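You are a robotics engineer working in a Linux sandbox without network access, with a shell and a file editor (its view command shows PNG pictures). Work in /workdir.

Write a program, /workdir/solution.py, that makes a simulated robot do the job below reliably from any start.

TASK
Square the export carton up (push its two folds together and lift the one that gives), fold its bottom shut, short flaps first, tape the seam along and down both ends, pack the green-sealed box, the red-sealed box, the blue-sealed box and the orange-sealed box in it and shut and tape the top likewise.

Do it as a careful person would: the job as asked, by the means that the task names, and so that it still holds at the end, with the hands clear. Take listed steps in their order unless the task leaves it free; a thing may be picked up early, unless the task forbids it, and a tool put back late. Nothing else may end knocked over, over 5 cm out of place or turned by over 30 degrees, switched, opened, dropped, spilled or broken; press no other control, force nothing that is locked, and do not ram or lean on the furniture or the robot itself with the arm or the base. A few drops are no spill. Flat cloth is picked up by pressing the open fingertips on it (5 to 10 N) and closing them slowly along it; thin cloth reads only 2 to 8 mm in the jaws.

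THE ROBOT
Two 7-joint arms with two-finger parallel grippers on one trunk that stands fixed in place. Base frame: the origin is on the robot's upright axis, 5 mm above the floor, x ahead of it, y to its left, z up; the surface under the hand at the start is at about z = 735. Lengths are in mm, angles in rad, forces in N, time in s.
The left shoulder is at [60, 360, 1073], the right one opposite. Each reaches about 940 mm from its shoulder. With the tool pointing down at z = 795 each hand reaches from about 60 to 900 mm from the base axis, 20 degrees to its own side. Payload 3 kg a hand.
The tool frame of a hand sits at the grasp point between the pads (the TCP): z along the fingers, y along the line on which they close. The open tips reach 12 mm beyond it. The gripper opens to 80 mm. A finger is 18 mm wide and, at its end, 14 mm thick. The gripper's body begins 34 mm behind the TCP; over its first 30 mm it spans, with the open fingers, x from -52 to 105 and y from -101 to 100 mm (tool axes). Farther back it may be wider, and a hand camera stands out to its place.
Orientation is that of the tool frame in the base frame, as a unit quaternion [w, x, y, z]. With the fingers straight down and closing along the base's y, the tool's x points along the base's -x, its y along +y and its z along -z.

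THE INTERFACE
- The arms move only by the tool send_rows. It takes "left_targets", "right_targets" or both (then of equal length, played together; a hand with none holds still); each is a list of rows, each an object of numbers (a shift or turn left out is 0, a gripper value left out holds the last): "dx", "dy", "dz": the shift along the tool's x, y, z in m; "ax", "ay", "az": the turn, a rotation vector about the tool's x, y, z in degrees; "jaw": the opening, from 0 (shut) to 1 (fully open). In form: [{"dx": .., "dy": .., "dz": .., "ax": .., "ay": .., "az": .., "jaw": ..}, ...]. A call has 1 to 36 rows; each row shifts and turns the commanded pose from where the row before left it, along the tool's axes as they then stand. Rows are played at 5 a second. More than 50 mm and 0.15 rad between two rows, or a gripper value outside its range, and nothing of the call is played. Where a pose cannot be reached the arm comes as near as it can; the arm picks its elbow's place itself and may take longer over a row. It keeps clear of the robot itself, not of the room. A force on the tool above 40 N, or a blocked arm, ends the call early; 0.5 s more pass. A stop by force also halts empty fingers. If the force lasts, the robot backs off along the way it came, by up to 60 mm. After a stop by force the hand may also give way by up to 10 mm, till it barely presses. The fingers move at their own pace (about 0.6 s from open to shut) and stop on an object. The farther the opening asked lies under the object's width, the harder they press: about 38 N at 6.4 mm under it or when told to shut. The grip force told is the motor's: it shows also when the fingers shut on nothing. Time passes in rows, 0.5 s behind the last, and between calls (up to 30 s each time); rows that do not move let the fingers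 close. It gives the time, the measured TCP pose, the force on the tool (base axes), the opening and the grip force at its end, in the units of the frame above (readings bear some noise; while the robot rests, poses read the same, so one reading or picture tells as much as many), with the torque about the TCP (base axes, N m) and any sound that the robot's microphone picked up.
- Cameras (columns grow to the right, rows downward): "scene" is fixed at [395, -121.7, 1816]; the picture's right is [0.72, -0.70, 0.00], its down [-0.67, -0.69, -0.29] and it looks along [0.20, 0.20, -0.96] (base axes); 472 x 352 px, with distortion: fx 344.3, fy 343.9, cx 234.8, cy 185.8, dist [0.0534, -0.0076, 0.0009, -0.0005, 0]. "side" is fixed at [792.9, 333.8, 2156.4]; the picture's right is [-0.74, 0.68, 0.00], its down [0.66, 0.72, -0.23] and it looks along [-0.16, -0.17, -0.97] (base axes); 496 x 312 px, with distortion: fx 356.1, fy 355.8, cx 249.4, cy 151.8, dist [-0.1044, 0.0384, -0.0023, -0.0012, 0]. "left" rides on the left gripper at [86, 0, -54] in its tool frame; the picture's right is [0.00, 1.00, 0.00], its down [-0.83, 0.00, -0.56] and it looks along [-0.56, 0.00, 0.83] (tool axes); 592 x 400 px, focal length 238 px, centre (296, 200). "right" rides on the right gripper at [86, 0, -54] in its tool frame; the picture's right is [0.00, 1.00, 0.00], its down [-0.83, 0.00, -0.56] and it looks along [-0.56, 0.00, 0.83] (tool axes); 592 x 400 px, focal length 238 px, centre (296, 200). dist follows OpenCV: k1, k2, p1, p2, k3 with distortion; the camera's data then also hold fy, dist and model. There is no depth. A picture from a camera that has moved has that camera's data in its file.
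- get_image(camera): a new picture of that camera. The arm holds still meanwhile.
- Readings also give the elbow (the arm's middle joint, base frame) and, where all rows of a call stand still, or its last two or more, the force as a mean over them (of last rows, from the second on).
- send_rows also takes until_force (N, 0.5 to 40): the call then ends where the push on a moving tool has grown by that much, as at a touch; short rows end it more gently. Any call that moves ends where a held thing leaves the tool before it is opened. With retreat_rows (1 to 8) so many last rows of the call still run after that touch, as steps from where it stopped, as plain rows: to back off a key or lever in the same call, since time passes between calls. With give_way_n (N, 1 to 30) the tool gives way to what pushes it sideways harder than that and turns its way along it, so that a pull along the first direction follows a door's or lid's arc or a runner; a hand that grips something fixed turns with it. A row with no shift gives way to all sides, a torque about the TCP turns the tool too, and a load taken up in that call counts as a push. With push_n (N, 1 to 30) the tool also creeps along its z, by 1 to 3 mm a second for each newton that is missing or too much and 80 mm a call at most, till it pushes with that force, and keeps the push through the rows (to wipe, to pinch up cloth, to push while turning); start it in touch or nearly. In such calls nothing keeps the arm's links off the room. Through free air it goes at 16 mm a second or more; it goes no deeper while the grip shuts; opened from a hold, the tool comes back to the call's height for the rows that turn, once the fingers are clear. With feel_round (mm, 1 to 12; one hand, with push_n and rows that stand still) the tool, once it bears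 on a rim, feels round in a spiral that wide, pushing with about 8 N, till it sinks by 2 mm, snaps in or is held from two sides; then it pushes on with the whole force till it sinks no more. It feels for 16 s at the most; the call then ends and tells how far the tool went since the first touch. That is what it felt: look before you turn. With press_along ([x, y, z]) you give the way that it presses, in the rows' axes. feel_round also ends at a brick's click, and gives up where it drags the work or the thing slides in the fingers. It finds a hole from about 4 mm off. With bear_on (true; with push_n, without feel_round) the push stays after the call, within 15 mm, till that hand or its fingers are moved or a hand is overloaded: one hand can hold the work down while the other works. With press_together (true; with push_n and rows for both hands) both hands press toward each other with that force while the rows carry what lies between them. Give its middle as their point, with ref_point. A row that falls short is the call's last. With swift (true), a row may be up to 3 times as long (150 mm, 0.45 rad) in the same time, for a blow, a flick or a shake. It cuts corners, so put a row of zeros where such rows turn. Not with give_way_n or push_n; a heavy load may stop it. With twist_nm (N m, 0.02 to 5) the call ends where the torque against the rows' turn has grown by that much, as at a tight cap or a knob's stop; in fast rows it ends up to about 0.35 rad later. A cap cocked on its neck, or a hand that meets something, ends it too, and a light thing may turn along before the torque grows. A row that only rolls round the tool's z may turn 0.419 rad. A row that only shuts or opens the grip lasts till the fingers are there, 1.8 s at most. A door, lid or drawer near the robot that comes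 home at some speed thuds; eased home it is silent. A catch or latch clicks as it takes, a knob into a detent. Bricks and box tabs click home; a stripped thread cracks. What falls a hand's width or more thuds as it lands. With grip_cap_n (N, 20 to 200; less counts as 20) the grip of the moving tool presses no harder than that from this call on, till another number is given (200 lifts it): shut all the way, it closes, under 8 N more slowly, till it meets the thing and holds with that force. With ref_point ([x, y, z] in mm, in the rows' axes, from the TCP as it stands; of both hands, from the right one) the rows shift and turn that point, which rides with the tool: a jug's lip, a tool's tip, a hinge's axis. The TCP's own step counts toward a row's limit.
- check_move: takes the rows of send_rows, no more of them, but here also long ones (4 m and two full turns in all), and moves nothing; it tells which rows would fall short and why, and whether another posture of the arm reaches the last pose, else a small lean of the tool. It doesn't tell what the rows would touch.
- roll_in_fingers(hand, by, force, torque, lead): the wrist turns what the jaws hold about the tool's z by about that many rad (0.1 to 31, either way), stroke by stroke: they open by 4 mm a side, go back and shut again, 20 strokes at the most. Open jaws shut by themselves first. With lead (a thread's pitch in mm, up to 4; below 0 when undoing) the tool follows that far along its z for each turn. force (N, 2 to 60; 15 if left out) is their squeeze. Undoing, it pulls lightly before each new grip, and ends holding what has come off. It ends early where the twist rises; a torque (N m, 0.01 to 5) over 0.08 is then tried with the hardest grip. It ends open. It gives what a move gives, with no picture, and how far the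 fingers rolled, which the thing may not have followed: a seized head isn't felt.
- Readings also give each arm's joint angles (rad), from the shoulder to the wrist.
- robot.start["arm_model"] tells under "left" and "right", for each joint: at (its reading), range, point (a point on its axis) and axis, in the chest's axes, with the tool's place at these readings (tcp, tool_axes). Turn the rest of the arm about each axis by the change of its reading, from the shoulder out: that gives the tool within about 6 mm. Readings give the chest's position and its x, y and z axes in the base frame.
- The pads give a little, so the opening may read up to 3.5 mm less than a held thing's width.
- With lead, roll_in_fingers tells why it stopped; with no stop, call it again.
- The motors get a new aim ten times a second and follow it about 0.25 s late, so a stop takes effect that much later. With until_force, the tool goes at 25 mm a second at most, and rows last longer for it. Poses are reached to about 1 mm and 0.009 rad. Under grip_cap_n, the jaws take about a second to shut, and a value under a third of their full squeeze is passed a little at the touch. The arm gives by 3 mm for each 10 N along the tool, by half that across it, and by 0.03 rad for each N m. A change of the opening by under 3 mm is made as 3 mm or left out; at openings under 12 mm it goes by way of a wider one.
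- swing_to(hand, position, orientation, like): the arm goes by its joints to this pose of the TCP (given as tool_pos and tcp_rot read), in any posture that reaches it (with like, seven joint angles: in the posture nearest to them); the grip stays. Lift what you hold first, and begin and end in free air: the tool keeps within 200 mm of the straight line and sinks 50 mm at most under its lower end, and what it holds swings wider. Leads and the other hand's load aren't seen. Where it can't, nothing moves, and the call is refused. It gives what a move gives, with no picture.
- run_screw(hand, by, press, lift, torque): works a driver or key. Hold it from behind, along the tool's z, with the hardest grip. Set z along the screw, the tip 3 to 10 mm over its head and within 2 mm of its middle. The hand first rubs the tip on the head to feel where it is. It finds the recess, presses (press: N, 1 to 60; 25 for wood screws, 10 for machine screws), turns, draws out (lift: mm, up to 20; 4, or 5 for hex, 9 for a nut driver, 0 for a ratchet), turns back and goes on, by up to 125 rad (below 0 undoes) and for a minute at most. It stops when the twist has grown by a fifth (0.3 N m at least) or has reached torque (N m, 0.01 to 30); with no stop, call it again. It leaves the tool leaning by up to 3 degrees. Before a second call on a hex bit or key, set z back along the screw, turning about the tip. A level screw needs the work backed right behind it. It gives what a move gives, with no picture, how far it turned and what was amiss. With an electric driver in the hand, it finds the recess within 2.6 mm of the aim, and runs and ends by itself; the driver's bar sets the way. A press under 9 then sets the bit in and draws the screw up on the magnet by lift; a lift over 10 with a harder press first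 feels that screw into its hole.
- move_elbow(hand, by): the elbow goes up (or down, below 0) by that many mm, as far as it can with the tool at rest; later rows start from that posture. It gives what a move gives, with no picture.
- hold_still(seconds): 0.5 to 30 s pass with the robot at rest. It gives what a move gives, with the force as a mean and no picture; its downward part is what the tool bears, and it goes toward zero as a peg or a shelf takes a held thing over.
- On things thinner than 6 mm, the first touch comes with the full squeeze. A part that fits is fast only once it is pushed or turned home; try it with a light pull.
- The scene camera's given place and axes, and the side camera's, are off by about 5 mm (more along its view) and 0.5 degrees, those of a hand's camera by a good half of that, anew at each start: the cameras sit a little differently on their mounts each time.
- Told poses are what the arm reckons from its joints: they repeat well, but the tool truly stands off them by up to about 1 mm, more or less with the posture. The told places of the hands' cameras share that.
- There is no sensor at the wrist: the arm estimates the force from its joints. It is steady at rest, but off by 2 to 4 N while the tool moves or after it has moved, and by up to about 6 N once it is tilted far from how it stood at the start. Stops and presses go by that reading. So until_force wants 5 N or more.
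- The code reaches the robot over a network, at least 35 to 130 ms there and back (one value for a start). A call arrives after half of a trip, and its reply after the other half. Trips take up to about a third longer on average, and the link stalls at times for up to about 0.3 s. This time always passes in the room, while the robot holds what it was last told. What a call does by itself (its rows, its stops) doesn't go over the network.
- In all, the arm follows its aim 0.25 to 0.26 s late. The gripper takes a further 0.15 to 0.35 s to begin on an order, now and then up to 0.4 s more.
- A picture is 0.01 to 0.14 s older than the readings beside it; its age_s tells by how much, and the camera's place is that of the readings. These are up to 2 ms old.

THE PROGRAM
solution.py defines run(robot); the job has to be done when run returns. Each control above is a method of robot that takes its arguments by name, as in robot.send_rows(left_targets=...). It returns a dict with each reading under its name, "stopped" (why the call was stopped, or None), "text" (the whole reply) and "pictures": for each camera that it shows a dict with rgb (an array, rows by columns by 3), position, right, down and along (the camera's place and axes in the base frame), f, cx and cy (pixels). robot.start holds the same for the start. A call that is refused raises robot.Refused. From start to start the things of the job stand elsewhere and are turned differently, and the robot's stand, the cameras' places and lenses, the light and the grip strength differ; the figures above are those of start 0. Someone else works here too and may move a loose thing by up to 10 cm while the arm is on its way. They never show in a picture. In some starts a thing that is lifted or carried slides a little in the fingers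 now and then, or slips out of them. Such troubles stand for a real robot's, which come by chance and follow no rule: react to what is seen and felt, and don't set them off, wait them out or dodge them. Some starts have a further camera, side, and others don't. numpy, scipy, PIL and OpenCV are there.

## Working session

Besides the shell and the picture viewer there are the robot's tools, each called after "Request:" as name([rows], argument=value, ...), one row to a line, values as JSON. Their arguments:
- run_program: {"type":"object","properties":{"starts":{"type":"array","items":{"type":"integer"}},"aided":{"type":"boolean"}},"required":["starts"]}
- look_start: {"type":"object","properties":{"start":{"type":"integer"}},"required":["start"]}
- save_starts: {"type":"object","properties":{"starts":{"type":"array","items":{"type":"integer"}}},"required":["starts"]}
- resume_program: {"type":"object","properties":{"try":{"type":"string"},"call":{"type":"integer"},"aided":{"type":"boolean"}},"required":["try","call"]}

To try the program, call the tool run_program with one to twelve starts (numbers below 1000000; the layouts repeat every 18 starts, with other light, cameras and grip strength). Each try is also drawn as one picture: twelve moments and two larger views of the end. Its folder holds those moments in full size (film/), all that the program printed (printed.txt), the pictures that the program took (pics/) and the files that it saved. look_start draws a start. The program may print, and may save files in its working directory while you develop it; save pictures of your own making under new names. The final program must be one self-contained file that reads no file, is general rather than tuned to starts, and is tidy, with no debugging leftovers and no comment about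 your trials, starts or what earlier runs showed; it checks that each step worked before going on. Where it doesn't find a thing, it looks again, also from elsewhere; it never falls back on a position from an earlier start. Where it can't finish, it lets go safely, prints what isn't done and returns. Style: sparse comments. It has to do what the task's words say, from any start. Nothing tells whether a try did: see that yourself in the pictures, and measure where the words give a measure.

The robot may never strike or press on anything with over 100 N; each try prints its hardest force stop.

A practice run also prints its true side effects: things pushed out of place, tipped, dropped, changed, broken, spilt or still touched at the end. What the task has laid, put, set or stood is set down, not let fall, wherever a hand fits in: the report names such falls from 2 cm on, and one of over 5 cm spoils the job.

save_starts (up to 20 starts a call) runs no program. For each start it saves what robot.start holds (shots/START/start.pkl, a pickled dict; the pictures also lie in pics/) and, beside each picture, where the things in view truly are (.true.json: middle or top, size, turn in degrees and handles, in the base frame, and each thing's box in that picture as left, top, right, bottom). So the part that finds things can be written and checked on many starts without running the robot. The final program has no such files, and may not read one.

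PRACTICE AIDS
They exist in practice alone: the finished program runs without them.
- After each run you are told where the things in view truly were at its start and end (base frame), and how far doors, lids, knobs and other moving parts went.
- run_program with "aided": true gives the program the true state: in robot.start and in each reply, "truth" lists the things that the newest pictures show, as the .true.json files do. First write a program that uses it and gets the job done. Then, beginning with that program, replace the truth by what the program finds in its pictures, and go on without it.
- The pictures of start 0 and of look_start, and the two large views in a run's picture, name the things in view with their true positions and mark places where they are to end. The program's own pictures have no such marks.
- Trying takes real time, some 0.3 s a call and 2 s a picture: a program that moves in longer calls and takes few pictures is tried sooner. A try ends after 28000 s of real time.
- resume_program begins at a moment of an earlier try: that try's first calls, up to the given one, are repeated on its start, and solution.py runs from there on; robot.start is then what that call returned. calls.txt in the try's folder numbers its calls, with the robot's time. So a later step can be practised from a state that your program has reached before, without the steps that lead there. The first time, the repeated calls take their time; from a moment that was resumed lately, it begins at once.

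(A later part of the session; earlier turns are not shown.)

```bash
cd /workdir && sed -n 290,660p src/g_job.py
```

```text
        self.see_carton()
        require(abs(self.carton[3] - 90) < 12, "the sleeve did not stay square")
        hands.travel(self.site, 370, right=viewing(vec(0, 30, 110), rot(Z, 20) @ Y, 5, 430))
        hands.travel(self.site, 340, left=raised(tipping(edge - 60 * Y, 0), 130)[:1] + (leaning(X, 0), 40))
        hands.swing("left", self.site.pose(raised(tipping(edge - 50 * Y, 0), 90)))
        self.close_in(lambda: self.move(left=tipping(edge - 50 * Y, 0)), lambda: self.see_carton("right"))
        edge = edge - LENGTH / 2 * cos(self.carton[3]) * X
        self.move(left=tipping(edge, 0), step=10)
        require(2 < hands.grip("left", 20) < 6, "the flap is not in the fingers")
        self.park_right()
        pivot = self.site.local(vec(*self.work[:2], self.table)) - 106 * Y
        self.move(left=[tipping(edge + (pivot - edge + 15 * Z) * part, 36 * part) for part in np.linspace(0, 1, 8)],
                  step=12, turn=3)
        self.move(left=[tipping(pivot - 2 * Z, angle) for angle in (36, 45, 55, 65, 75, 85)] + [tipping(pivot, 90)],
                  step=6, turn=2)
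        start = Site(*self.work[:2], self.carton[2] + 90, self.table)
        held = start.local(hands.aim["left"][0]), start.axes.T @ hands.aim["left"][1]
        way = [Site(*self.work[:2], turn, self.table) for turn in np.linspace(self.carton[2] + 90, self.work[2] + self.carton[3] - 90, 12)]
        hands.move(left=[site.pose(raised(held, 12)) for site in way] + [way[-1].pose(raised(held, 2))], step=8, turn=4)
        hands.release("left", 30)
        self.lie = "over"
        self.carton[:4] = *self.work, 90

    # flaps

    def set_folds(self, long, short):
        self.folds = flap_folds((long, short)) if self.lie == "over" else flap_folds((90, 90), (long, short))

    def folded(self):
        return abs(self.carton[5:] - self.folds).max() < 28

    def check_flaps(self, what):
        self.inspect()
        require(self.folded(), f"the {what} did not stay folded")

    def bring_to_work(self):
        """Look at the carton; if it has been moved, slide it back between fingertips on its long walls."""
        for _ in range(3):
            self.inspect()
            if np.linalg.norm((self.carton[:3] - self.work) * vec(1, 1, 3)) < 16:
                return
            inside = self.folds.min() < 0
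            near, pressing = (both(lambda side: on_long_wall(self.rim, side, inside, gap)) for gap in (12, -4))
            self.move(**{hand: [raised(pose, 100), pose, pressing[hand]] for hand, pose in near.items()}, step=8)
            way = [Site(*place, self.table) for place in np.linspace(self.carton[:3], self.work, 6)]
            self.hands.move(**{hand: [site.pose(pose) for site in way] for hand, pose in pressing.items()}, step=5, turn=2)
            self.carton[:3] = self.work
            self.move(**{hand: [pose, raised(pose, 100)] for hand, pose in near.items()}, step=12)
        raise Trouble("the carton would not slide back")

    def spread_long_flaps(self):
        """Crease the long flaps outward, out of the way of the short ones and of the hands."""
        self.inspect()
        rim = self.rim
        self.move(**both(lambda side: [raised(in_long_flap(rim, side, -30), 60), raised(in_long_flap(rim, side, 0, 10), 50),
                                       in_long_flap(rim, side, 0, 10)]), step=20)
        self.set_folds(-50, 0)
        self.move(**both(lambda side: [in_long_flap(rim, side, fold) for fold in range(-30, -91, -15)]), step=5)
        self.hands.wait(3)
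        self.move(**both(lambda side: [in_long_flap(rim, side, fold) for fold in (-60, -30)]), step=10)
        self.check_flaps("spread flaps")

    def fold_short_flaps(self):
        """Over an empty carton they are creased well past level; over the boxes there is no room for that."""
        self.bring_to_work()
        rim, empty = self.rim, self.lie == "over"
        folds = np.linspace(25, 150 if empty else 98, 9)
        self.move(**both(lambda side: [station(rot(Z, 45) @ Y * side, rim - 20), raised(on_short_flap(rim, side, 0, 15), 60),
                                       on_short_flap(rim, side, 0, 15)]), step=20)
        self.set_folds(-50, 85 if empty else 60)
        self.move(**both(lambda side: [on_short_flap(rim, side, fold) for fold in folds]), step=5)
        self.hands.wait(28)
        self.move(**both(lambda side: [on_short_flap(rim, side, fold) for fold in folds[-2:1:-2]]
                         + [raised(on_short_flap(rim, side, 0), 60), station(rot(Z, 45) @ Y * side, rim - 20)]), step=12)
        self.check_flaps("short flaps")

    def fold_long_flaps(self):
        self.bring_to_work()
        rim = self.rim
        above = both(lambda side: raised(on_long_flap(rim, side, -58, 15), 80))
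        beside = both(lambda side: on_long_flap(rim, side, -58, 15))
        rising = both(lambda side: [on_long_flap(rim, side, fold) for fold in (-40, -20, 0, 20, 40, 55)])
        if self.lie == "over":
            self.move(**above)
            self.move(**beside, step=20)
            self.move(**rising, step=5)
        else:
            # The left hand keeps the short flaps down until the first long one covers them.
            high, low, down = (holding_down(vec(0, 40, rim + height), 90, 20) for height in (90, 45, -2))
            self.move(left=[high, low], right=[above["right"], beside["right"]], step=20)
            self.move(left=down, step=5)
            self.move(right=rising["right"], step=5)
            self.move(left=[high, above["left"], beside["left"]], step=15)
            self.move(left=rising["left"], step=5)
        self.set_folds(50, 80)
        self.move(**both(lambda side: [on_long_flap(rim, side, fold) for fold in (70, 90)]), step=5)
        self.hands.wait(25)
        self.move(**both(lambda side: [on_long_flap(rim, side, fold) for fold in (60, 30)]), step=10)
        self.check_flaps("long flaps")

    # taping

    def roller(self, x, z, steep, y=0):
        return rolling(vec(x, y, self.rim + BOARD + z), steep, on_gun(*self.gun_slide))

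    def gun_aloft(self):
        return Site(self.gun[0] - 60, self.gun[1] - 90, 30, self.table).pose(raised(on_gun(), 280))

    def hover_over_gun(self, droop=0):
        self.hands.swing("left", Site(*self.gun, self.table).pose(raised(on_gun(droop), 100)), GUN_WRIST)

    def see_gun_slide(self):
        """How far the gun has drooped and slid in the fingers."""
        place, turn = self.hands.pose("left")
        *slide, match = find_gun_slide(self.shots("left")[0], lambda p: place + (p - GUN_GRIP) @ on_gun()[1] @ turn.T)
        return vec(*slide) if match > 0.6 else vec(50, 0)

    def reach_for_gun(self):
        self.close_in(self.over_gun, self.see_gun)
        self.hover_over_gun()

    def take_gun(self):
        hands = self.hands
        self.close_in(self.hover_over_gun, self.see_gun)
        rest = Site(*self.gun, self.table)
        self.gun_home = self.gun_home if self.tries else self.gun
        hands.move(rest, left=raised(on_gun(), 55) + (50,), step=10)
        hands.move(rest, left=on_gun(), step=10)
        require(abs(hands.grip("left", 200) - 22) < 3, "the gun's handle is not in the fingers")
        self.holds_gun, self.gun_seat = True, self.see_gun_slide()
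        hands.move(rest, left=raised(on_gun(), 100), step=15)
        self.check_gun()

    def check_gun(self):
        self.gun_slide = self.see_gun_slide() - self.gun_seat
        require(abs(self.gun_slide).max() < 15, "the gun slid too far in the fingers")

    def put_gun_back(self):
        hands, home = self.hands, Site(*self.gun_home, self.table)
        if not self.holds_gun:
            self.close_in(self.over_gun, self.see_gun)
            if np.linalg.norm((self.gun - self.gun_home) * vec(1, 1, 2)) < 30:
                return
            self.take_gun()
        self.gun = self.gun_home
        if np.linalg.norm(home.local(hands.aim["left"][0])) > 180:
            hands.swing("left", self.gun_aloft())
        self.hover_over_gun(np.clip(self.see_gun_slide()[0] - 15, 0, 20))
        hands.move(home, left=raised(on_gun(), -1), step=5, until_force=20)
        self.holds_gun = False
        hands.release("left", 50)
        hands.move(home, left=raised(on_gun(), 100), step=20)
        hands.swing("left", self.gun_aloft())

    def roll(self, *track, step=3):
        """Take the roller through places (x, z, steep) in the plane of the seam."""
        self.move(left=[self.roller(*place) for place in track], step=step, turn=2)

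    def stick(self, place, inward):
        """Roll to the place; dab it harder and harder unless the tape is heard to unroll."""
        dabs = [(place - 6 * inward, place + depth * inward, place - 6 * inward) for depth in range(6, 17, 2)]
        for track in [(place,)] + dabs:
            self.roll(*track, step=3 if len(track) == 1 else 45)
            heard, self.hands.heard = self.hands.heard, ""
            require("snap" not in heard, "the tape tore")
            if "rip" in heard:
                return True
        return False

    def tape_wall(self, start, depths, steep):
        def twist():
            return self.hands.read("left", "torque") @ self.site.axes[:, 1]

        self.roll((start, depths[0], steep))
        end, free = np.sign(start), twist()
        for x in start - end * np.arange(1.5, 15, 1.5):
            self.roll((x, depths[0], steep))
            if end * (free - twist()) > 0.25:
                break
        for z in depths:
            require(self.stick(vec(x, z, steep), -end * X), "the tape does not stick to the carton's end")
            self.roll((x, z, steep))

    def tape_seam(self, places, z, free):
        """Keep up the roller's push along the seam, and give the height at which it ends."""
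        stuck = [True]
        for x in places:
            stuck.append(self.stick(vec(x, z, np.interp(x, (-96, -55, 96), (95, 86, 56))), vec(0, -0.4, 0)))
            require(any(stuck[-2:]), "the tape does not stick to the seam")
            z += np.clip(0.3 * (self.hands.read("left", "force")[2] - free - 7.5), -1.2, 1.2)
        return z

    def draw_gun_off(self):
        place, turn = self.hands.aim["left"]
        if abs(self.site.local(place)[1]) < 80 and turn[2, 2] > -0.5:
            off = 5 * np.sign(self.site.local(place)[0])
            self.hands.move(left=[(place + self.site.axes @ shift, turn) for shift in ((off, 20, 10), (off, 120, 45))], step=12)
            self.move(left=self.roller(0, 60, 90, 125), step=15)

    def lay_tape(self):
        """Roll the tape up the near end, along the seam and down the far end, and tip the gun onto its blade there."""
        hands, places = self.hands, np.linspace(-96, 96, 12)

        def holder(x, y, z):
            return holding_down(vec(x, y, self.rim + BOARD + z), *((-90, 45) if y else (-45, 30)))

        self.close_in(lambda: self.move(right=station(-Y, self.rim)), lambda: self.see_carton("right"))
        self.move(right=holder(40, 0, 80))
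        self.move(right=holder(40, 0, -9), step=8)
        self.set_folds(90, 90)
        self.take_gun()
        hands.swing("left", self.gun_aloft())
        hands.swing("left", self.site.pose(self.roller(-135, 60, 90, 125)))
        self.check_gun()
        self.move(left=[self.roller(-135, 20, 90, 110), self.roller(-132, -20, 92, 60), self.roller(-128, -56, 95)], step=15)
        hands.heard = ""
        self.tape_wall(-124, (-56, -32, -12), 95)
        self.roll((-119, 6, 95), (-112, 13, 95), (-101, 13, 95))
        free = hands.read("left", "force")[2]
        z = self.tape_seam(places[:3], 6, free)
        self.move(right=[holder(40, 0, 40), holder(0, -62, 25)], step=15)
        self.move(right=holder(0, -62, -9), step=5)
        self.tape_seam(places[3:], z, free)
        self.roll((102, 13, 56), (114, 13, 56), (124, 5, 56), (129, -8, 48))
        self.tape_wall(129, (-12, -32, -52), 40)
        self.roll((122, -52, 50), (118, -52, 63))
        self.tape_laid = True
        self.draw_gun_off()

    def tape(self):
        if not self.tape_laid:
            self.bring_to_work()
            self.reach_for_gun()
            self.lay_tape()
        self.put_gun_back()
        self.tape_laid = False
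        self.inspect()
        seam = grid(np.linspace(-88, 88, 6), (-16, -12, -8, 8, 12, 16), (self.rim + BOARD,)).reshape(6, 6, 3)
        tint = [shot.at(shot.warm, self.site.world(seam)) - shot.at(shot.warm, self.site.world(seam * vec(1, 4, 1)))
                for shot in self.shots()]
        require(np.mean(tint, axis=2).max(axis=0).min() > 0.15, "the seam is not taped over")

    # turning over and packing

    def turn_over(self):
        hands = self.hands
        self.bring_to_work()
        low, high = 101 * Z, 128 * Z

        def holds(middle, roll, gap):
            return both(lambda side: squeezing(side, middle, roll, gap))

        for hand, pose in holds(high + 170 * Z, 0, 50).items():
            hands.swing(hand, self.site.pose(pose))
        self.move(**holds(high + 60 * Z, 0, 20), step=20)
        self.move(**holds(high, 0, 15), step=20)
        self.move(**holds(high, 0, -4.5), step=4)
        require(self.squeeze() @ Y > 6, "the carton is not between the hands")
        air = vec(15, 0, 300)
        stages = [(high + 20 * Z, 0), (air, 0)] + [(air, roll) for roll in range(6, 181, 6)] + [(low + 15 * Z, 180)]
        self.move(**both(lambda side: [squeezing(side, *stage, -4.5) for stage in stages]), step=10)
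        self.move(**holds(low - Z, 180, -4.5), step=2)
        self.lie = "upright"
        self.set_folds(0, 0)
        self.move(**holds(low, 180, 15), step=4)
        self.move(**both(lambda side: [squeezing(side, low + 60 * Z, 180, 20), squeezing(side, air, 180, 50)]), step=20)
        for hand, side in SIDES.items():
            hands.swing(hand, self.site.pose(station(side * Y, self.rim + 30)))
        self.inspect()

    def plan_pick(self, seal):
        """The hand and its poses at the box, lifting it and over the carton; leant only as far as reach demands."""
        top, turn = self.boxes[seal]
        plans = []
        for hand, end, lean in itertools.product(("right", "left"), (0, 180), (0, 8, 16, 24)):
            out, offset = rot(Z, turn + end) @ X, 10 + 0.6 * lean
            grasp = top - offset * out, leaning(out, -lean)
            clear = grasp[0] + 145 * Z - 2 * lean * out
            reach = (clear - self.hands.models[hand].points[0]) * FLAT
            aloft = clear + 105 * Z - unit(reach) * max(0, np.linalg.norm(reach) - 680 - 2 * lean)
            way = [grasp, raised(grasp, 45), (clear, grasp[1]), (aloft, grasp[1])]
            forearm = abs(self.site.local(self.hands.models[hand].forearm(grasp)))
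            gap = np.linalg.norm(np.maximum(forearm - (LENGTH / 2, WIDTH / 2, RIM_OVER), 0), axis=1).min() - 45
            for out in (-X, X):
                inside = (lean / 2 - 4 - offset) * out + (BOX_TOP + 4) * Z, leaning(out, -lean)
                spare = self.spare(hand, way + [self.site.pose(raised(inside, up)) for up in (0, 246)])
                worth = min(spare, gap / 2 - 4, 12) - lean / 6 - 3 * (hand == "left") - out[0] / 4
                plans.append((worth, hand, way, inside))
        return max(plans, key=lambda plan: plan[0])[1:]

    def pack(self, seal):
        hands, count = self.hands, SEALS.index(seal)
        hand = self.plan_pick(seal)[0]
        other = "left" if hand == "right" else "right"
        hands.travel(self.site, 340, **{other: viewing(100 * Z, rot(Z, 20 * SIDES[other]) @ Y * SIDES[other], 20, 520)})
        self.close_in(lambda: self.view_from_above(hand, self.boxes[seal][0]),
                      lambda: self.see_box(self.shots(hand), seal, self.boxes[seal][0], 130))
        chosen, way, inside = self.plan_pick(seal)
        require(chosen == hand, "the box now lies better for the other hand")
        hands.swing(hand, way[3])
        hands.move(**{hand: [way[2] + (46,), way[1]]}, step=25)
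        hands.move(**{hand: way[0]}, step=8)
        require(23 < hands.grip(hand, 20, 22) < 28, f"the {seal}-sealed box is not in the fingers")
        hands.move(**{hand: way[1]}, step=8)
        hands.move(**{hand: way[2:]}, step=20)
        self.see_carton(other)

        def at(y, z):
            return inside[0] + vec(0, y, z), inside[1]

        # Each box first shoves those before it to the wall, then backs off to leave the fingers room.
        entry, shove = (-44, 60 - 25 * count) if count else (10, 10)
        final = shove - 21 if count else entry
        self.move(**{hand: [at(entry, 246), at(entry, 160)]}, step=25)
        self.move(**{hand: at(entry, 40)}, step=10)
        self.move(**{hand: [at(max(entry, -36), 14), at(shove, 14), at(final, 14)]}, step=5)
        self.feel_down(hand, 15)
        hands.release(hand, 29)
        self.move(**{hand: [at(final, 40), at(0, 170)]}, step=15)
        top, _, score = find_box(self.shots(hand), seal, self.site.world((BOX_TOP + 4) * Z), 70)
        require(score > 0.2, f"the {seal}-sealed box is not in the carton")

    def back_off(self):
        """Set down what is held and take both hands up."""
        hands = self.hands
        if self.holds_gun and hands.jaw("left") > 15:
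            with contextlib.suppress(*self.failures):
                self.draw_gun_off()
                self.park_right()
                self.put_gun_back()
        self.holds_gun = False
        for hand in list(hands.loaded):
            hands.loaded.discard(hand)
            if hands.jaw(hand) > 2:
                self.feel_down(hand, hands.aim[hand][0][2] - self.table - 25)
            hands.release(hand, hands.jaw(hand) + 20)
        hands.rise(self.table + 340, step=15)

    def attempt(self, name, step):
        for self.tries in range(4):
            try:
                step()
                return True
            except self.failures as trouble:
                print(f"Trying to {name}: {trouble}")
            for _ in range(3):
                with contextlib.suppress(*self.failures):
                    self.back_off()
                    break
        return False

    def steps(self):
        def shut(end):
            return [(f"fold the short {end} flaps", self.fold_short_flaps),
                    (f"fold the long {end} flaps", self.fold_long_flaps), (f"tape the {end}", self.tape)]

        return [("find the carton", self.find_carton), ("find the tape gun", self.find_gun),
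                ("find the boxes", self.find_boxes), ("choose a place to work", self.map_room),
                ("square the carton up", self.square_up), ("stand it bottom up", self.stand_up),
                ("spread the long bottom flaps", self.spread_long_flaps), *shut("bottom"),
                ("turn the carton over", self.turn_over), ("spread the long top flaps", self.spread_long_flaps),
                *[(f"pack the {seal}-sealed box", functools.partial(self.pack, seal)) for seal in SEALS], *shut("top")]
```

```bash
cd /workdir/runs/090_start13 && for f in log.txt q.txt calls.txt; do head -c 60000 $f > t && mv t $f; done; ls | head -30; du -sh .; grep -n "" log.txt | sed -n 1,140p | cut -c1-230 | grep -v "^\S*  *[0-9]* \(overview\|press_on\)" | tail -110
```

```text
calls.txt
film
film.png
log.txt
pics
printed.txt
q.txt
see14.pkl
see16.pkl
see18.pkl
see20.pkl
see22.pkl
see24.pkl
see26.pkl
see28.pkl
see30.pkl
see32.pkl
see6.pkl
see8.pkl
solution.py
state0.pkl
state1.pkl
state2.pkl
state3.pkl
state4.pkl
17M	.
1:== 0 find the carton call 0 t 0.0 
6:  7 find_carton l F[-2 1 -1] w80.0 r F[0 -2 -1] w80.0 
7:  10 find_carton l F[-1 1 0] w80.0 r F[0 -1 1] w80.0 
8:* calibrate p6 m0.97 [ 664.2  150.5 -181.7    2.1   -5.7] [0 0 0 0 0 0 0 0] err [ 0.2 -0.7  0.1] th2 z7.1 
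12:* see_carton p8 m0.93 [ 664.4  150.2 -181.6    1.9    0. ] [0 0 0 0 0 0 0 0] err [-0.1 -0.5  0.2] th2 z7.1 
14:  19 feel_down l F[0 0 0] w0.0  stopped in row 14 (left hand): touch
18:* calibrate p8 m0.98 [ 664.4  150.4 -181.7    2.1    0. ] [0 0 0 0 0 0 0 0]
19:== 1 find the tape gun call 22 t 30.5 
20:  23 find_gun swing l F[-1 2 -1] w80.0 
21:  24 find_gun l F[-2 2 -1] w80.0 
22:* see_gun p9 m0.99 [791.4 467.5  18. ]
23:  26 over_gun swing l F[-1 1 0] w80.0 
24:  27 over_gun l F[-1 1 0] w80.0 
25:* see_gun p10 m0.72 [790.5 467.8  17.8] err [-0.2  0.9 -0.2] z29.1
29:== 2 find the boxes call 31 t 45.2 
33:  36 view_from_above swing r F[0 0 1] w80.0 
34:  37 view_from_above r F[0 -1 2] w80.0 
35:* see_box p12 m0.98 green [617 -225 863 15] err [ 1.  -0.9 -0.1]
36:* see_box p12 m0.66 red [605 -168 863 15] err [ 1.9 -0.3 -0.1]
37:* see_box p12 m0.75 blue [587 -113 863 15] err [ 1.  -1.  -0.1]
38:* see_box p12 m0.89 orange [574 -56 863 15] err [ 1.1 -0.6 -0.1]
42:== 3 choose a place to work call 41 t 56.2 
43:== 4 square the carton up call 41 t 56.2 [510. 180. -20.]
47:* see_carton p14 m0.99 [ 664.9  150.2 -181.7    2.     0. ] [0 0 0 0 0 0 0 0] err [-0.9 -0.7  0. ] th2 z6.9 
51:* see_carton p16 m0.93 [ 664.5  150.1 -181.6    2.     0. ] [0 0 0 0 0 0 0 0] err [-0.1 -0.4  0.1] th2 z6.5 
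53:  53 feel_down l F[-1 2 0] w0.0  stopped in row 14 (left hand): touch
54:  54 make_room l F[4 0 5] w0.0 
59:* see_carton p18 m0.97 [ 490.5  205.6 -145.2    2.1    0. ] [0 0 0 0 0 0 0 0] err [-0.2 -0.4  0.1] th2 z6.5 
63:* see_carton p20 m0.98 [ 490.9  205.6 -145.3    2.2    0. ] [0 0 0 0 0 0 0 0] err [-0.5 -0.1  0. ] th2 z6.3 
65:  67 feel_down l F[-1 2 -1] w0.0  stopped in row 14 (left hand): touch
66:  68 make_room l F[1 -2 8] w0.0 
71:* see_carton p22 m0.99 [ 434.9  234.4 -142.6    2.1    0. ] [0 0 0 0 0 0 0 0] err [-0.2 -0.2  0.1] th2 z6.4 
75:* see_carton p24 m1.00 [ 435.3  234.2 -142.6    2.1    0. ] [0 0 0 0 0 0 0 0] err [-0.5  0.1  0.1] th2 z6.3 
77:  81 feel_down l F[-1 2 0] w0.0  stopped in row 14 (left hand): touch
78:  82 make_room l F[-4 5 11] w0.0 
83:* see_carton p26 m0.97 [ 478.8  199.4 -149.3    2.1    0. ] [0 0 0 0 0 0 0 0] err [ 0.1 -0.3  0.2] th2 z6.4 
87:* see_carton p28 m0.86 [ 479.8  200.1 -149.4    2.2    0. ] [0 0 0 0 0 0 0 0] err [-1.1 -0.4  0.1] th2 z6.5 
89:  95 feel_down l F[-1 -1 0] w0.0  stopped in row 15 (left hand): touch
90:  96 feel_down r F[1 0 4] w0.0  stopped in row 14 (right hand): touch
91:  97 make_room l F[2 0 8] w0.0 r F[-4 -7 7] w0.0 
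96:* see_carton p30 m0.99 [ 480.1  200.  -135.9    2.2    0. ] [0 0 0 0 0 0 0 0] err [-0.8  0.1  0.1] th2 z6.4 
97:  104 open_carton swing l F[-1 1 -1] w79.6 near[-179 0 4] far[180 -1 9] L[-102 235] R[191 400] th2
98:  105 open_carton swing r F[1 -4 0] w80.0 near[-179 0 4] far[180 -1 9] L[-102 235] R[153 238] th2
99:  106 open_carton l F[0 2 -1] w79.6 r F[2 -2 -1] w60.0 near[-179 0 4] far[180 -1 9] L[-102 235] R[153 238] th2
100:* see_carton p32 m0.99 [ 479.2  199.7 -135.9    2.5    0. ] [0 0 0 0 0 0 0 0] err [ 0.1 -0.3  0.2] th2 z6.4 
101:  109 open_carton l F[-2 1 0] w79.6 r F[0 -4 2] w60.0 near[-179 1 4] far[179 0 9] L[-194 38] R[163 73] th2
102:  110 open_carton l F[-2 1 1] w79.6 near[-179 1 4] far[179 0 9] L[-193 14] R[163 73] th2
103:  111 open_carton r F[0 -2 1] w60.0 near[-179 1 4] far[179 0 9] L[-193 14] R[157 26] th2
104:  112 open_carton l F[18 21 0] w79.6 r F[-19 -23 3] w63.6 near[-179 -2 7] far[180 1 7] L[-189 16] R[151 24] th2
105:  113 open_carton l F[20 23 2] w79.6 r F[-23 -28 4] w64.0 near[-179 -1 7] far[180 1 7] L[-189 17] R[151 23] th2
106:  114 open_carton l F[7 9 -4] w79.6 r F[-5 -8 8] w60.8 near[-103 -1 13] far[179 1 135] L[-119 17] R[151 152] th64
107:  115 open_carton l F[0 0 -2] w79.6 r F[2 -4 0] w60.0 near[-170 0 4] far[181 1 54] L[-188 13] R[160 70] th20 stopped in row 19 (left hand): the force on the tool passed its limit at 40 N (the readings are from after the stop)
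108:  116 open_carton r F[0 -4 0] w57.2 near[-178 -1 12] far[179 0 32] L[-189 13] R[152 38] th13
109:  117 open_carton l F[11 15 -2] w79.6 near[-170 -2 15] far[186 0 30] L[-180 14] R[159 36] th13
110:  118 open_carton l F[12 14 -5] w79.6 r F[-12 -16 4] w54.8 near[-165 -2 15] far[184 0 56] L[-176 14] R[159 62] th24
111:  119 open_carton l F[-1 2 -2] w79.6 r F[0 -3 -2] w28.4 near[-27 -2 3] far[183 -2 285] L[-42 17] R[166 264] th23 stopped in row 32 (right hand): the held thing left the tool
112:  120 open_carton l F[-2 2 -3] w79.6 r F[2 -4 1] w9.2 near[-38 -2 3] far[184 -3 285] L[-54 17] R[166 263] th2
113:  121 open_carton r F[2 -3 -3] w8.2 near[-19 -3 15] far[182 -3 312] L[-53 17] R[167 288] th2
114:  122 open_carton l F[-1 1 -1] w79.6 r F[1 -2 0] w8.2 Q[163 -25 -97 103 -25 75 -62] near[108 -3 61] far[111 -2 420] L[-164 114] R[111 392] th2
115:  123 square_up l F[-1 1 0] w79.6 th2
116:  124 square_up r F[1 -3 -1] w8.2 Q[164 -37 -91 100 -37 81 -50] th2 right hand out of reach, approached as far as the arm can: row 1 (row 1: joint 1 at its end (1 is at the shoulder); short by 3.0 mm and 0.035 rad)
117:  125 square_up r F[-1 -1 -2] w8.2 Q[164 -37 -91 100 -37 81 -50] th2 right hand out of reach, approached as far as the arm can: row 1 (row 1: joint 1 at its end (1 is at the shoulder); short by 5.0 mm and 0.07 rad)
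118:  126 square_up r F[1 -2 -1] w8.2 Q[164 -38 -90 100 -39 81 -48] th2 right hand out of reach, approached as far as the arm can: row 1 (row 1: joint 1 at its end (1 is at the shoulder); short by 5.0 mm and 0.052 rad)
119:  127 square_up r F[2 -2 -1] w8.2 Q[164 -37 -91 100 -37 81 -49] th2 right hand out of reach, approached as far as the arm can: row 1 (row 1: joint 1 at its end (1 is at the shoulder); short by 5.0 mm and 0.052 rad)
120:  128 square_up r F[1 -2 -2] w8.2 Q[164 -37 -91 100 -37 81 -48] th2 right hand out of reach, approached as far as the arm can: row 1 (row 1: joint 1 at its end (1 is at the shoulder); short by 5.0 mm and 0.052 rad)
121:  129 square_up r F[0 0 -2] w8.2 Q[164 -37 -91 100 -37 81 -48] th2 right hand out of reach, approached as far as the arm can: row 1 (row 1: joint 1 at its end (1 is at the shoulder); short by 9.0 mm and 0.105 rad)
122:  130 square_up r F[1 -2 0] w8.2 Q[164 -35 -92 100 -36 80 -48] th2 right hand out of reach, approached as far as the arm can: row 1 (row 1: joint 1 at its end (1 is at the shoulder); short by 8.0 mm and 0.105 rad)
123:  131 square_up r F[0 -1 1] w8.2 Q[163 -36 -91 101 -37 80 -47] th2 right hand out of reach, approached as far as the arm can: row 1 (row 1: joint 1 at its end (1 is at the shoulder); short by 8.0 mm and 0.105 rad)
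124:  132 square_up r F[0 -1 0] w8.2 Q[164 -35 -92 101 -36 80 -47] th2 right hand out of reach, approached as far as the arm can: row 1 (row 1: joint 1 at its end (1 is at the shoulder); short by 8.0 mm and 0.087 rad)
125:  133 square_up r F[0 -1 0] w8.2 Q[164 -37 -91 101 -38 80 -46] th2 right hand out of reach, approached as far as the arm can: row 1 (row 1: joint 1 at its end (1 is at the shoulder); short by 8.0 mm and 0.087 rad)
126:  134 square_up r F[2 -1 -3] w8.2 Q[164 -35 -92 100 -36 80 -47] th2 right hand out of reach, approached as far as the arm can: row 1 (row 1: joint 1 at its end (1 is at the shoulder); short by 8.0 mm and 0.087 rad)
127:  135 square_up r F[1 -2 -1] w8.2 Q[164 -37 -91 100 -38 81 -45] th2 right hand out of reach, approached as far as the arm can: row 1 (row 1: joint 1 at its end (1 is at the shoulder); short by 8.0 mm and 0.087 rad)
128:  136 square_up r F[-1 -2 -1] w8.2 Q[164 -35 -92 100 -36 80 -46] th2 right hand out of reach, approached as far as the arm can: row 1 (row 1: joint 1 at its end (1 is at the shoulder); short by 7.0 mm and 0.087 rad)
129:  137 square_up r F[0 -3 0] w8.2 Q[164 -37 -91 100 -38 81 -45] th2 right hand out of reach, approached as far as the arm can: row 1 (row 1: joint 1 at its end (1 is at the shoulder); short by 7.0 mm and 0.087 rad)
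130:  138 square_up r F[0 -2 0] w8.2 Q[164 -35 -92 100 -36 80 -45] th2 right hand out of reach, approached as far as the arm can: row 1 (row 1: joint 1 at its end (1 is at the shoulder); short by 7.0 mm and 0.087 rad)
131:  139 square_up r F[1 -2 1] w8.2 Q[164 -36 -91 100 -37 80 -44] th2 right hand out of reach, approached as far as the arm can: row 1 (row 1: joint 1 at its end (1 is at the shoulder); short by 7.0 mm and 0.07 rad)
132:  140 square_up r F[0 -2 0] w8.2 Q[164 -35 -92 100 -36 79 -45] th2 right hand out of reach, approached as far as the arm can: row 1 (row 1: joint 1 at its end (1 is at the shoulder); short by 7.0 mm and 0.07 rad)
133:  141 square_up r F[1 -1 -1] w8.2 Q[164 -37 -91 100 -37 80 -43] th2 right hand out of reach, approached as far as the arm can: row 1 (row 1: joint 1 at its end (1 is at the shoulder); short by 7.0 mm and 0.07 rad)
134:  142 square_up r F[0 0 0] w8.2 Q[164 -36 -92 100 -36 79 -44] th2 right hand out of reach, approached as far as the arm can: row 1 (row 1: joint 1 at its end (1 is at the shoulder); short by 7.0 mm and 0.07 rad)
135:  143 square_up r F[1 0 0] w8.2 Q[164 -36 -91 100 -36 80 -44] th2 right hand out of reach, approached as far as the arm can: row 1 (row 1: joint 1 at its end (1 is at the shoulder); short by 7.0 mm and 0.07 rad)
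136:  144 square_up r F[1 0 0] w8.2 Q[164 -36 -91 100 -36 80 -44] th2 right hand out of reach, approached as far as the arm can: row 1 (row 1: joint 1 at its end (1 is at the shoulder); short by 7.0 mm and 0.07 rad)
137:  145 square_up r F[1 0 0] w8.2 Q[164 -36 -91 100 -36 80 -44] th2 right hand out of reach, approached as far as the arm can: row 1 (row 1: joint 1 at its end (1 is at the shoulder); short by 7.0 mm and 0.07 rad)
138:  146 square_up r F[1 0 0] w8.2 Q[164 -36 -91 100 -36 80 -44] th2 right hand out of reach, approached as far as the arm can: row 1 (row 1: joint 1 at its end (1 is at the shoulder); short by 7.0 mm and 0.07 rad)
139:  147 square_up r F[1 0 0] w8.2 Q[164 -36 -91 100 -36 80 -44] th2 right hand out of reach, approached as far as the arm can: row 1 (row 1: joint 1 at its end (1 is at the shoulder); short by 7.0 mm and 0.07 rad)
140:  148 square_up r F[1 0 0] w8.2 Q[164 -36 -91 100 -36 80 -44] th2 right hand out of reach, approached as far as the arm can: row 1 (row 1: joint 1 at its end (1 is at the shoulder); short by 7.0 mm and 0.07 rad)
```

```bash
cd /workdir/runs/090_start13 && awk '$1>=88 && $1<=125' q.txt | cut -c1-220; echo; for d in ../090_start1[4-7] ../090_start8 ../089_start9 ../089_start12; do echo $d; grep -E "open_carton|square_up" $d/q.txt | awk '{print}' | sed -n '3p;13,15p;17p' | cut -c1-220; done
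```

```text
89 swing_to press_on_carton 135.0 [5 -1 -6 143 6 37 -79][137 361 1390][530 358 933] [30 0 -3 108 7 85 27][133 -322 1389][505 -100 1133]
90 swing_to press_on_carton 138.0 [5 -1 -6 143 6 37 -79][137 361 1390][530 358 933] [42 40 0 80 4 58 -67][258 -180 1261][595 141 932]
91 send_rows press_on_carton 139.5 [5 1 -6 144 7 34 -80][150 360 1387][530 358 915] [42 41 1 81 4 56 -67][261 -179 1256][595 141 915]
94 send_rows press_on_carton 141.9 [-2 23 2 142 12 15 -84][258 363 1333][532 359 779] [41 54 2 79 3 44 -67][288 -157 1190][597 141 780]
95 send_rows feel_down 145.5 [-2 27 3 140 12 12 -85][277 364 1317][531 358 755] [41 54 2 79 3 44 -67][288 -157 1190][596 141 780]
96 send_rows feel_down 149.0 [-2 27 3 140 12 12 -85][277 365 1317][531 358 755] [41 57 2 78 3 43 -67][292 -154 1174][597 142 757]
97 send_rows make_room 151.9 [-2 24 3 148 18 6 -76][265 363 1327][494 366 755] [40 64 5 64 0 50 -78][300 -147 1136][608 172 756]
98 send_rows overview 154.7 [1 -23 -3 138 3 63 -62][12 365 1396][491 367 1104] [39 31 6 70 1 78 -77][236 -205 1300][574 142 1102]
99 swing_to overview 157.9 [1 -23 -3 138 3 63 -62][13 365 1396][491 366 1104] [32 0 -5 107 6 85 27][134 -321 1389][505 -100 1132]
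100 swing_to overview 160.3 [4 -11 3 119 2 85 6][82 355 1399][505 300 1133] [32 0 -5 107 6 85 27][133 -321 1389][505 -100 1133]
101 send_rows overview 161.7 [4 -11 3 119 2 85 6][82 355 1399][505 300 1133] [32 0 -5 107 6 85 27][133 -321 1389][505 -100 1132]
104 swing_to open_carton 163.6 [3 7 2 125 17 63 40][179 350 1377][554 271 968] [32 0 -5 107 6 85 27][133 -321 1389][505 -100 1133]
105 swing_to open_carton 166.8 [3 7 2 125 17 63 40][179 350 1377][554 271 968] [56 4 0 134 -5 31 -74][117 -276 1383][370 94 971]
106 send_rows open_carton 167.9 [3 7 2 125 17 63 40][179 350 1377][554 271 968] [56 4 0 134 -5 31 -74][117 -275 1383][370 94 971]
109 send_rows open_carton 171.2 [5 33 -3 121 10 30 38][301 342 1292][618 336 771] [57 25 -2 136 -11 8 -68][175 -188 1326][362 86 806]
110 send_rows open_carton 172.8 [5 36 -2 120 11 27 38][314 341 1278][618 334 747] [57 25 -2 136 -11 8 -68][175 -188 1326][363 86 806]
111 send_rows open_carton 175.1 [5 36 -2 120 11 27 38][314 341 1278][618 335 747] [58 33 -3 133 -12 3 -67][192 -159 1294][367 90 759]
112 send_rows open_carton 177.9 [6 36 -3 122 10 25 39][310 337 1282][614 333 749] [56 34 -1 130 -12 7 -68][199 -161 1291][371 95 756]
113 send_rows open_carton 178.7 [6 36 -3 122 10 25 39][310 337 1282][614 333 750] [55 34 -1 130 -12 7 -68][200 -161 1291][371 95 756]
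114 send_rows open_carton 184.8 [-7 39 9 113 23 55 28][323 379 1265][564 283 750] [54 14 2 135 -8 20 -72][152 -232 1359][371 95 885]
115 send_rows open_carton 189.3 [5 36 -2 120 11 27 38][313 340 1279][615 331 746] [56 25 -1 135 -12 8 -68][179 -187 1323][364 88 803]
116 send_rows open_carton 191.5 [5 36 -2 120 11 27 38][313 340 1279][615 331 746] [72 35 -17 137 -12 -15 -62][158 -133 1287][370 93 771]
117 send_rows open_carton 193.8 [6 35 -3 122 11 26 39][309 337 1283][608 326 747] [72 35 -17 138 -12 -16 -62][157 -134 1288][365 89 769]
118 send_rows open_carton 195.4 [4 36 -1 122 12 28 37][310 342 1282][604 323 747] [74 30 -19 140 -12 -14 -62][149 -149 1306][365 89 795]
119 send_rows open_carton 203.0 [-7 38 13 120 28 57 27][318 374 1273][509 230 750] [123 -7 -73 143 -62 11 -27][135 -331 1390][361 84 997]
120 send_rows open_carton 204.8 [-8 39 12 118 27 58 27][320 377 1270][517 238 750] [122 -7 -72 143 -63 10 -26][133 -328 1390][359 84 996]
121 send_rows open_carton 207.2 [-8 39 12 118 28 58 27][320 376 1270][517 237 750] [119 -14 -67 142 -63 17 -28][149 -363 1387][359 84 1021]
122 send_rows open_carton 209.9 [-4 25 5 118 15 52 35][269 366 1324][598 313 847] [163 -25 -97 103 -25 75 -62][219 -323 1356][400 123 1125]
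123 send_rows square_up 212.6 [-2 -2 0 116 0 66 42][130 362 1392][602 379 1105] [163 -25 -97 103 -26 75 -62][219 -323 1356][400 123 1124]
124 send_rows square_up 213.5 [-2 -2 0 116 0 67 42][130 362 1392][602 379 1105] [164 -37 -91 100 -37 81 -50][265 -334 1326][401 127 1125]
125 send_rows square_up 214.3 [-2 -2 0 116 0 67 42][130 362 1392][602 379 1105] [164 -37 -91 100 -37 81 -50][265 -333 1326][402 127 1125]

../090_start14
78 send_rows open_carton 126.9 [10 28 0 93 17 72 45][277 324 1314][677 210 970] [37 8 6 127 -1 32 -89][157 -277 1374][490 37 974]
90 send_rows open_carton 155.0 [10 51 -3 90 12 45 43][354 313 1208][728 262 749] [43 32 -1 134 -6 -11 -85][234 -201 1299][485 33 799]
91 send_rows open_carton 162.3 [1 54 10 87 25 70 36][362 341 1195][636 173 753] [39 3 4 142 -1 1 -89][133 -295 1385][480 29 993]
92 send_rows open_carton 164.1 [0 55 10 85 25 72 36][365 345 1188][644 179 753] [39 2 4 143 0 1 -90][128 -298 1386][479 27 999]
94 send_rows open_carton 169.2 [4 44 2 84 14 66 41][338 337 1242][721 250 851] [39 12 5 94 -1 73 -89][170 -263 1365][520 65 1127]
../090_start15
49 send_rows open_carton 62.6 [6 33 2 83 14 78 45][300 332 1293][711 226 984] [38 12 4 119 -1 37 -90][174 -264 1364][522 54 987]
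61 send_rows open_carton 90.5 [7 55 -2 80 9 50 43][364 325 1188][762 277 764] [41 32 0 128 -5 -6 -86][240 -203 1296][517 52 814]
62 send_rows open_carton 97.5 [-1 57 11 79 23 76 38][369 349 1177][665 185 766] [38 5 4 135 0 6 -91][144 -287 1380][512 46 1013]
63 send_rows open_carton 100.8 [-1 58 11 76 23 77 38][372 351 1171][672 192 766] [38 5 3 136 0 5 -91][142 -288 1381][511 46 1017]
65 send_rows open_carton 105.8 [2 50 3 73 13 72 41][353 346 1216][754 268 864] [38 19 5 82 -1 78 -89][199 -242 1344][553 84 1142]
../090_start16
63 send_rows open_carton 90.5 [7 9 1 121 21 60 53][191 344 1372][585 245 976] [30 3 15 133 3 32 -105][131 -294 1385][448 30 980]
75 send_rows open_carton 118.3 [6 36 -1 119 15 29 50][311 335 1280][622 307 756] [29 28 12 141 -10 -13 -99][245 -238 1313][445 25 805]
76 send_rows open_carton 124.7 [-8 39 16 116 34 51 36][322 374 1267][559 206 758] [-58 9 101 148 1 2 -107][146 -344 1388][443 22 991]
77 send_rows open_carton 125.9 [-8 39 17 117 36 52 35][323 374 1267][551 194 759] [-70 11 112 148 -4 3 -104][141 -359 1389][440 18 1005]
79 send_rows open_carton 131.4 [-9 40 16 116 35 52 35][324 377 1265][556 202 759] [-80 14 122 147 -10 7 -98][135 -378 1390][440 19 1030]
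../090_start17
78 send_rows open_carton 122.5 [8 26 0 97 19 67 54][272 331 1320][681 224 966] [36 12 2 122 6 35 -112][177 -272 1365][536 15 970]
90 send_rows open_carton 149.4 [8 50 -3 94 14 41 51][352 322 1215][720 284 745] [19 35 18 129 7 -7 -120][283 -254 1287][530 10 795]
91 send_rows open_carton 156.8 [-3 53 13 91 30 63 42][361 357 1200][644 174 749] [-8 7 48 136 30 7 -135][161 -311 1380][525 4 995]
92 send_rows open_carton 158.6 [-3 54 13 90 30 64 42][362 360 1196][651 183 749] [-9 7 50 136 32 6 -138][162 -312 1379][526 4 996]
94 send_rows open_carton 163.5 [1 41 3 91 17 60 48][330 351 1256][715 273 847] [4 19 42 91 -13 75 -97][219 -294 1351][557 49 1124]
../090_start8
63 send_rows open_carton 90.1 [-2 15 -1 112 21 62 56][221 366 1357][638 333 980] [39 21 3 107 6 42 -122][204 -238 1340][549 94 983]
75 send_rows open_carton 118.1 [-2 40 -3 111 16 33 53][325 372 1264][660 402 758] [25 39 19 116 17 5 -139][285 -227 1269][548 88 809]
76 send_rows open_carton 125.1 [-16 43 16 109 36 54 39][330 416 1249][615 276 762] [11 15 33 122 27 17 -143][198 -288 1360][544 81 1009]
77 send_rows open_carton 128.3 [-17 44 16 107 35 55 39][331 419 1246][619 285 761] [10 15 34 122 28 16 -145][197 -289 1361][544 81 1012]
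79 send_rows open_carton 134.1 [-12 30 5 109 19 53 50][286 399 1306][658 390 859] [30 31 22 68 -11 84 -110][242 -222 1306][564 134 1137]
../089_start9
49 send_rows open_carton 64.7 [1 3 2 129 20 60 48][157 355 1385][543 284 977] [34 3 18 133 1 32 -95][124 -287 1385][402 72 981]
61 send_rows open_carton 99.5 [-15 35 19 125 34 50 31][305 396 1286][509 234 760] [-3 -7 61 145 46 6 -131][66 -288 1392][394 60 1006]
62 send_rows open_carton 101.9 [-15 36 18 124 33 51 31][306 399 1284][516 244 761] [-2 -8 60 145 48 6 -133][60 -289 1392][394 59 1011]
63 send_rows open_carton 104.2 [-15 36 18 124 33 51 31][307 399 1284][515 242 760] [-2 -12 58 144 47 12 -131][38 -289 1391][394 61 1031]
65 send_rows square_up 109.2 [-9 -3 6 115 1 68 54][128 361 1392][601 380 1115] [2 28 63 88 -25 80 -79][237 -279 1335][453 149 1135]
../089_start12
78 send_rows open_carton 120.6 [6 23 2 99 16 71 45][257 336 1333][656 231 983] [42 7 3 126 -1 35 -88][147 -276 1376][472 55 987]
90 send_rows open_carton 153.7 [-3 48 12 96 25 67 35][350 356 1223][613 192 766] [44 1 1 142 -4 4 -85][121 -300 1388][462 46 1009]
91 send_rows open_carton 155.4 [-3 49 12 94 25 69 35][353 359 1218][620 198 766] [43 0 1 142 -7 3 -83][119 -302 1389][462 46 1012]
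92 send_rows open_carton 157.8 [-3 49 12 94 25 69 35][353 359 1218][620 198 766] [44 -3 1 141 -5 8 -84][107 -313 1393][461 46 1036]
94 send_rows square_up 163.7 [1 -3 -4 115 0 68 42][124 364 1393][599 381 1120] [44 22 2 78 -1 79 -88][200 -223 1335][539 119 1140]
```

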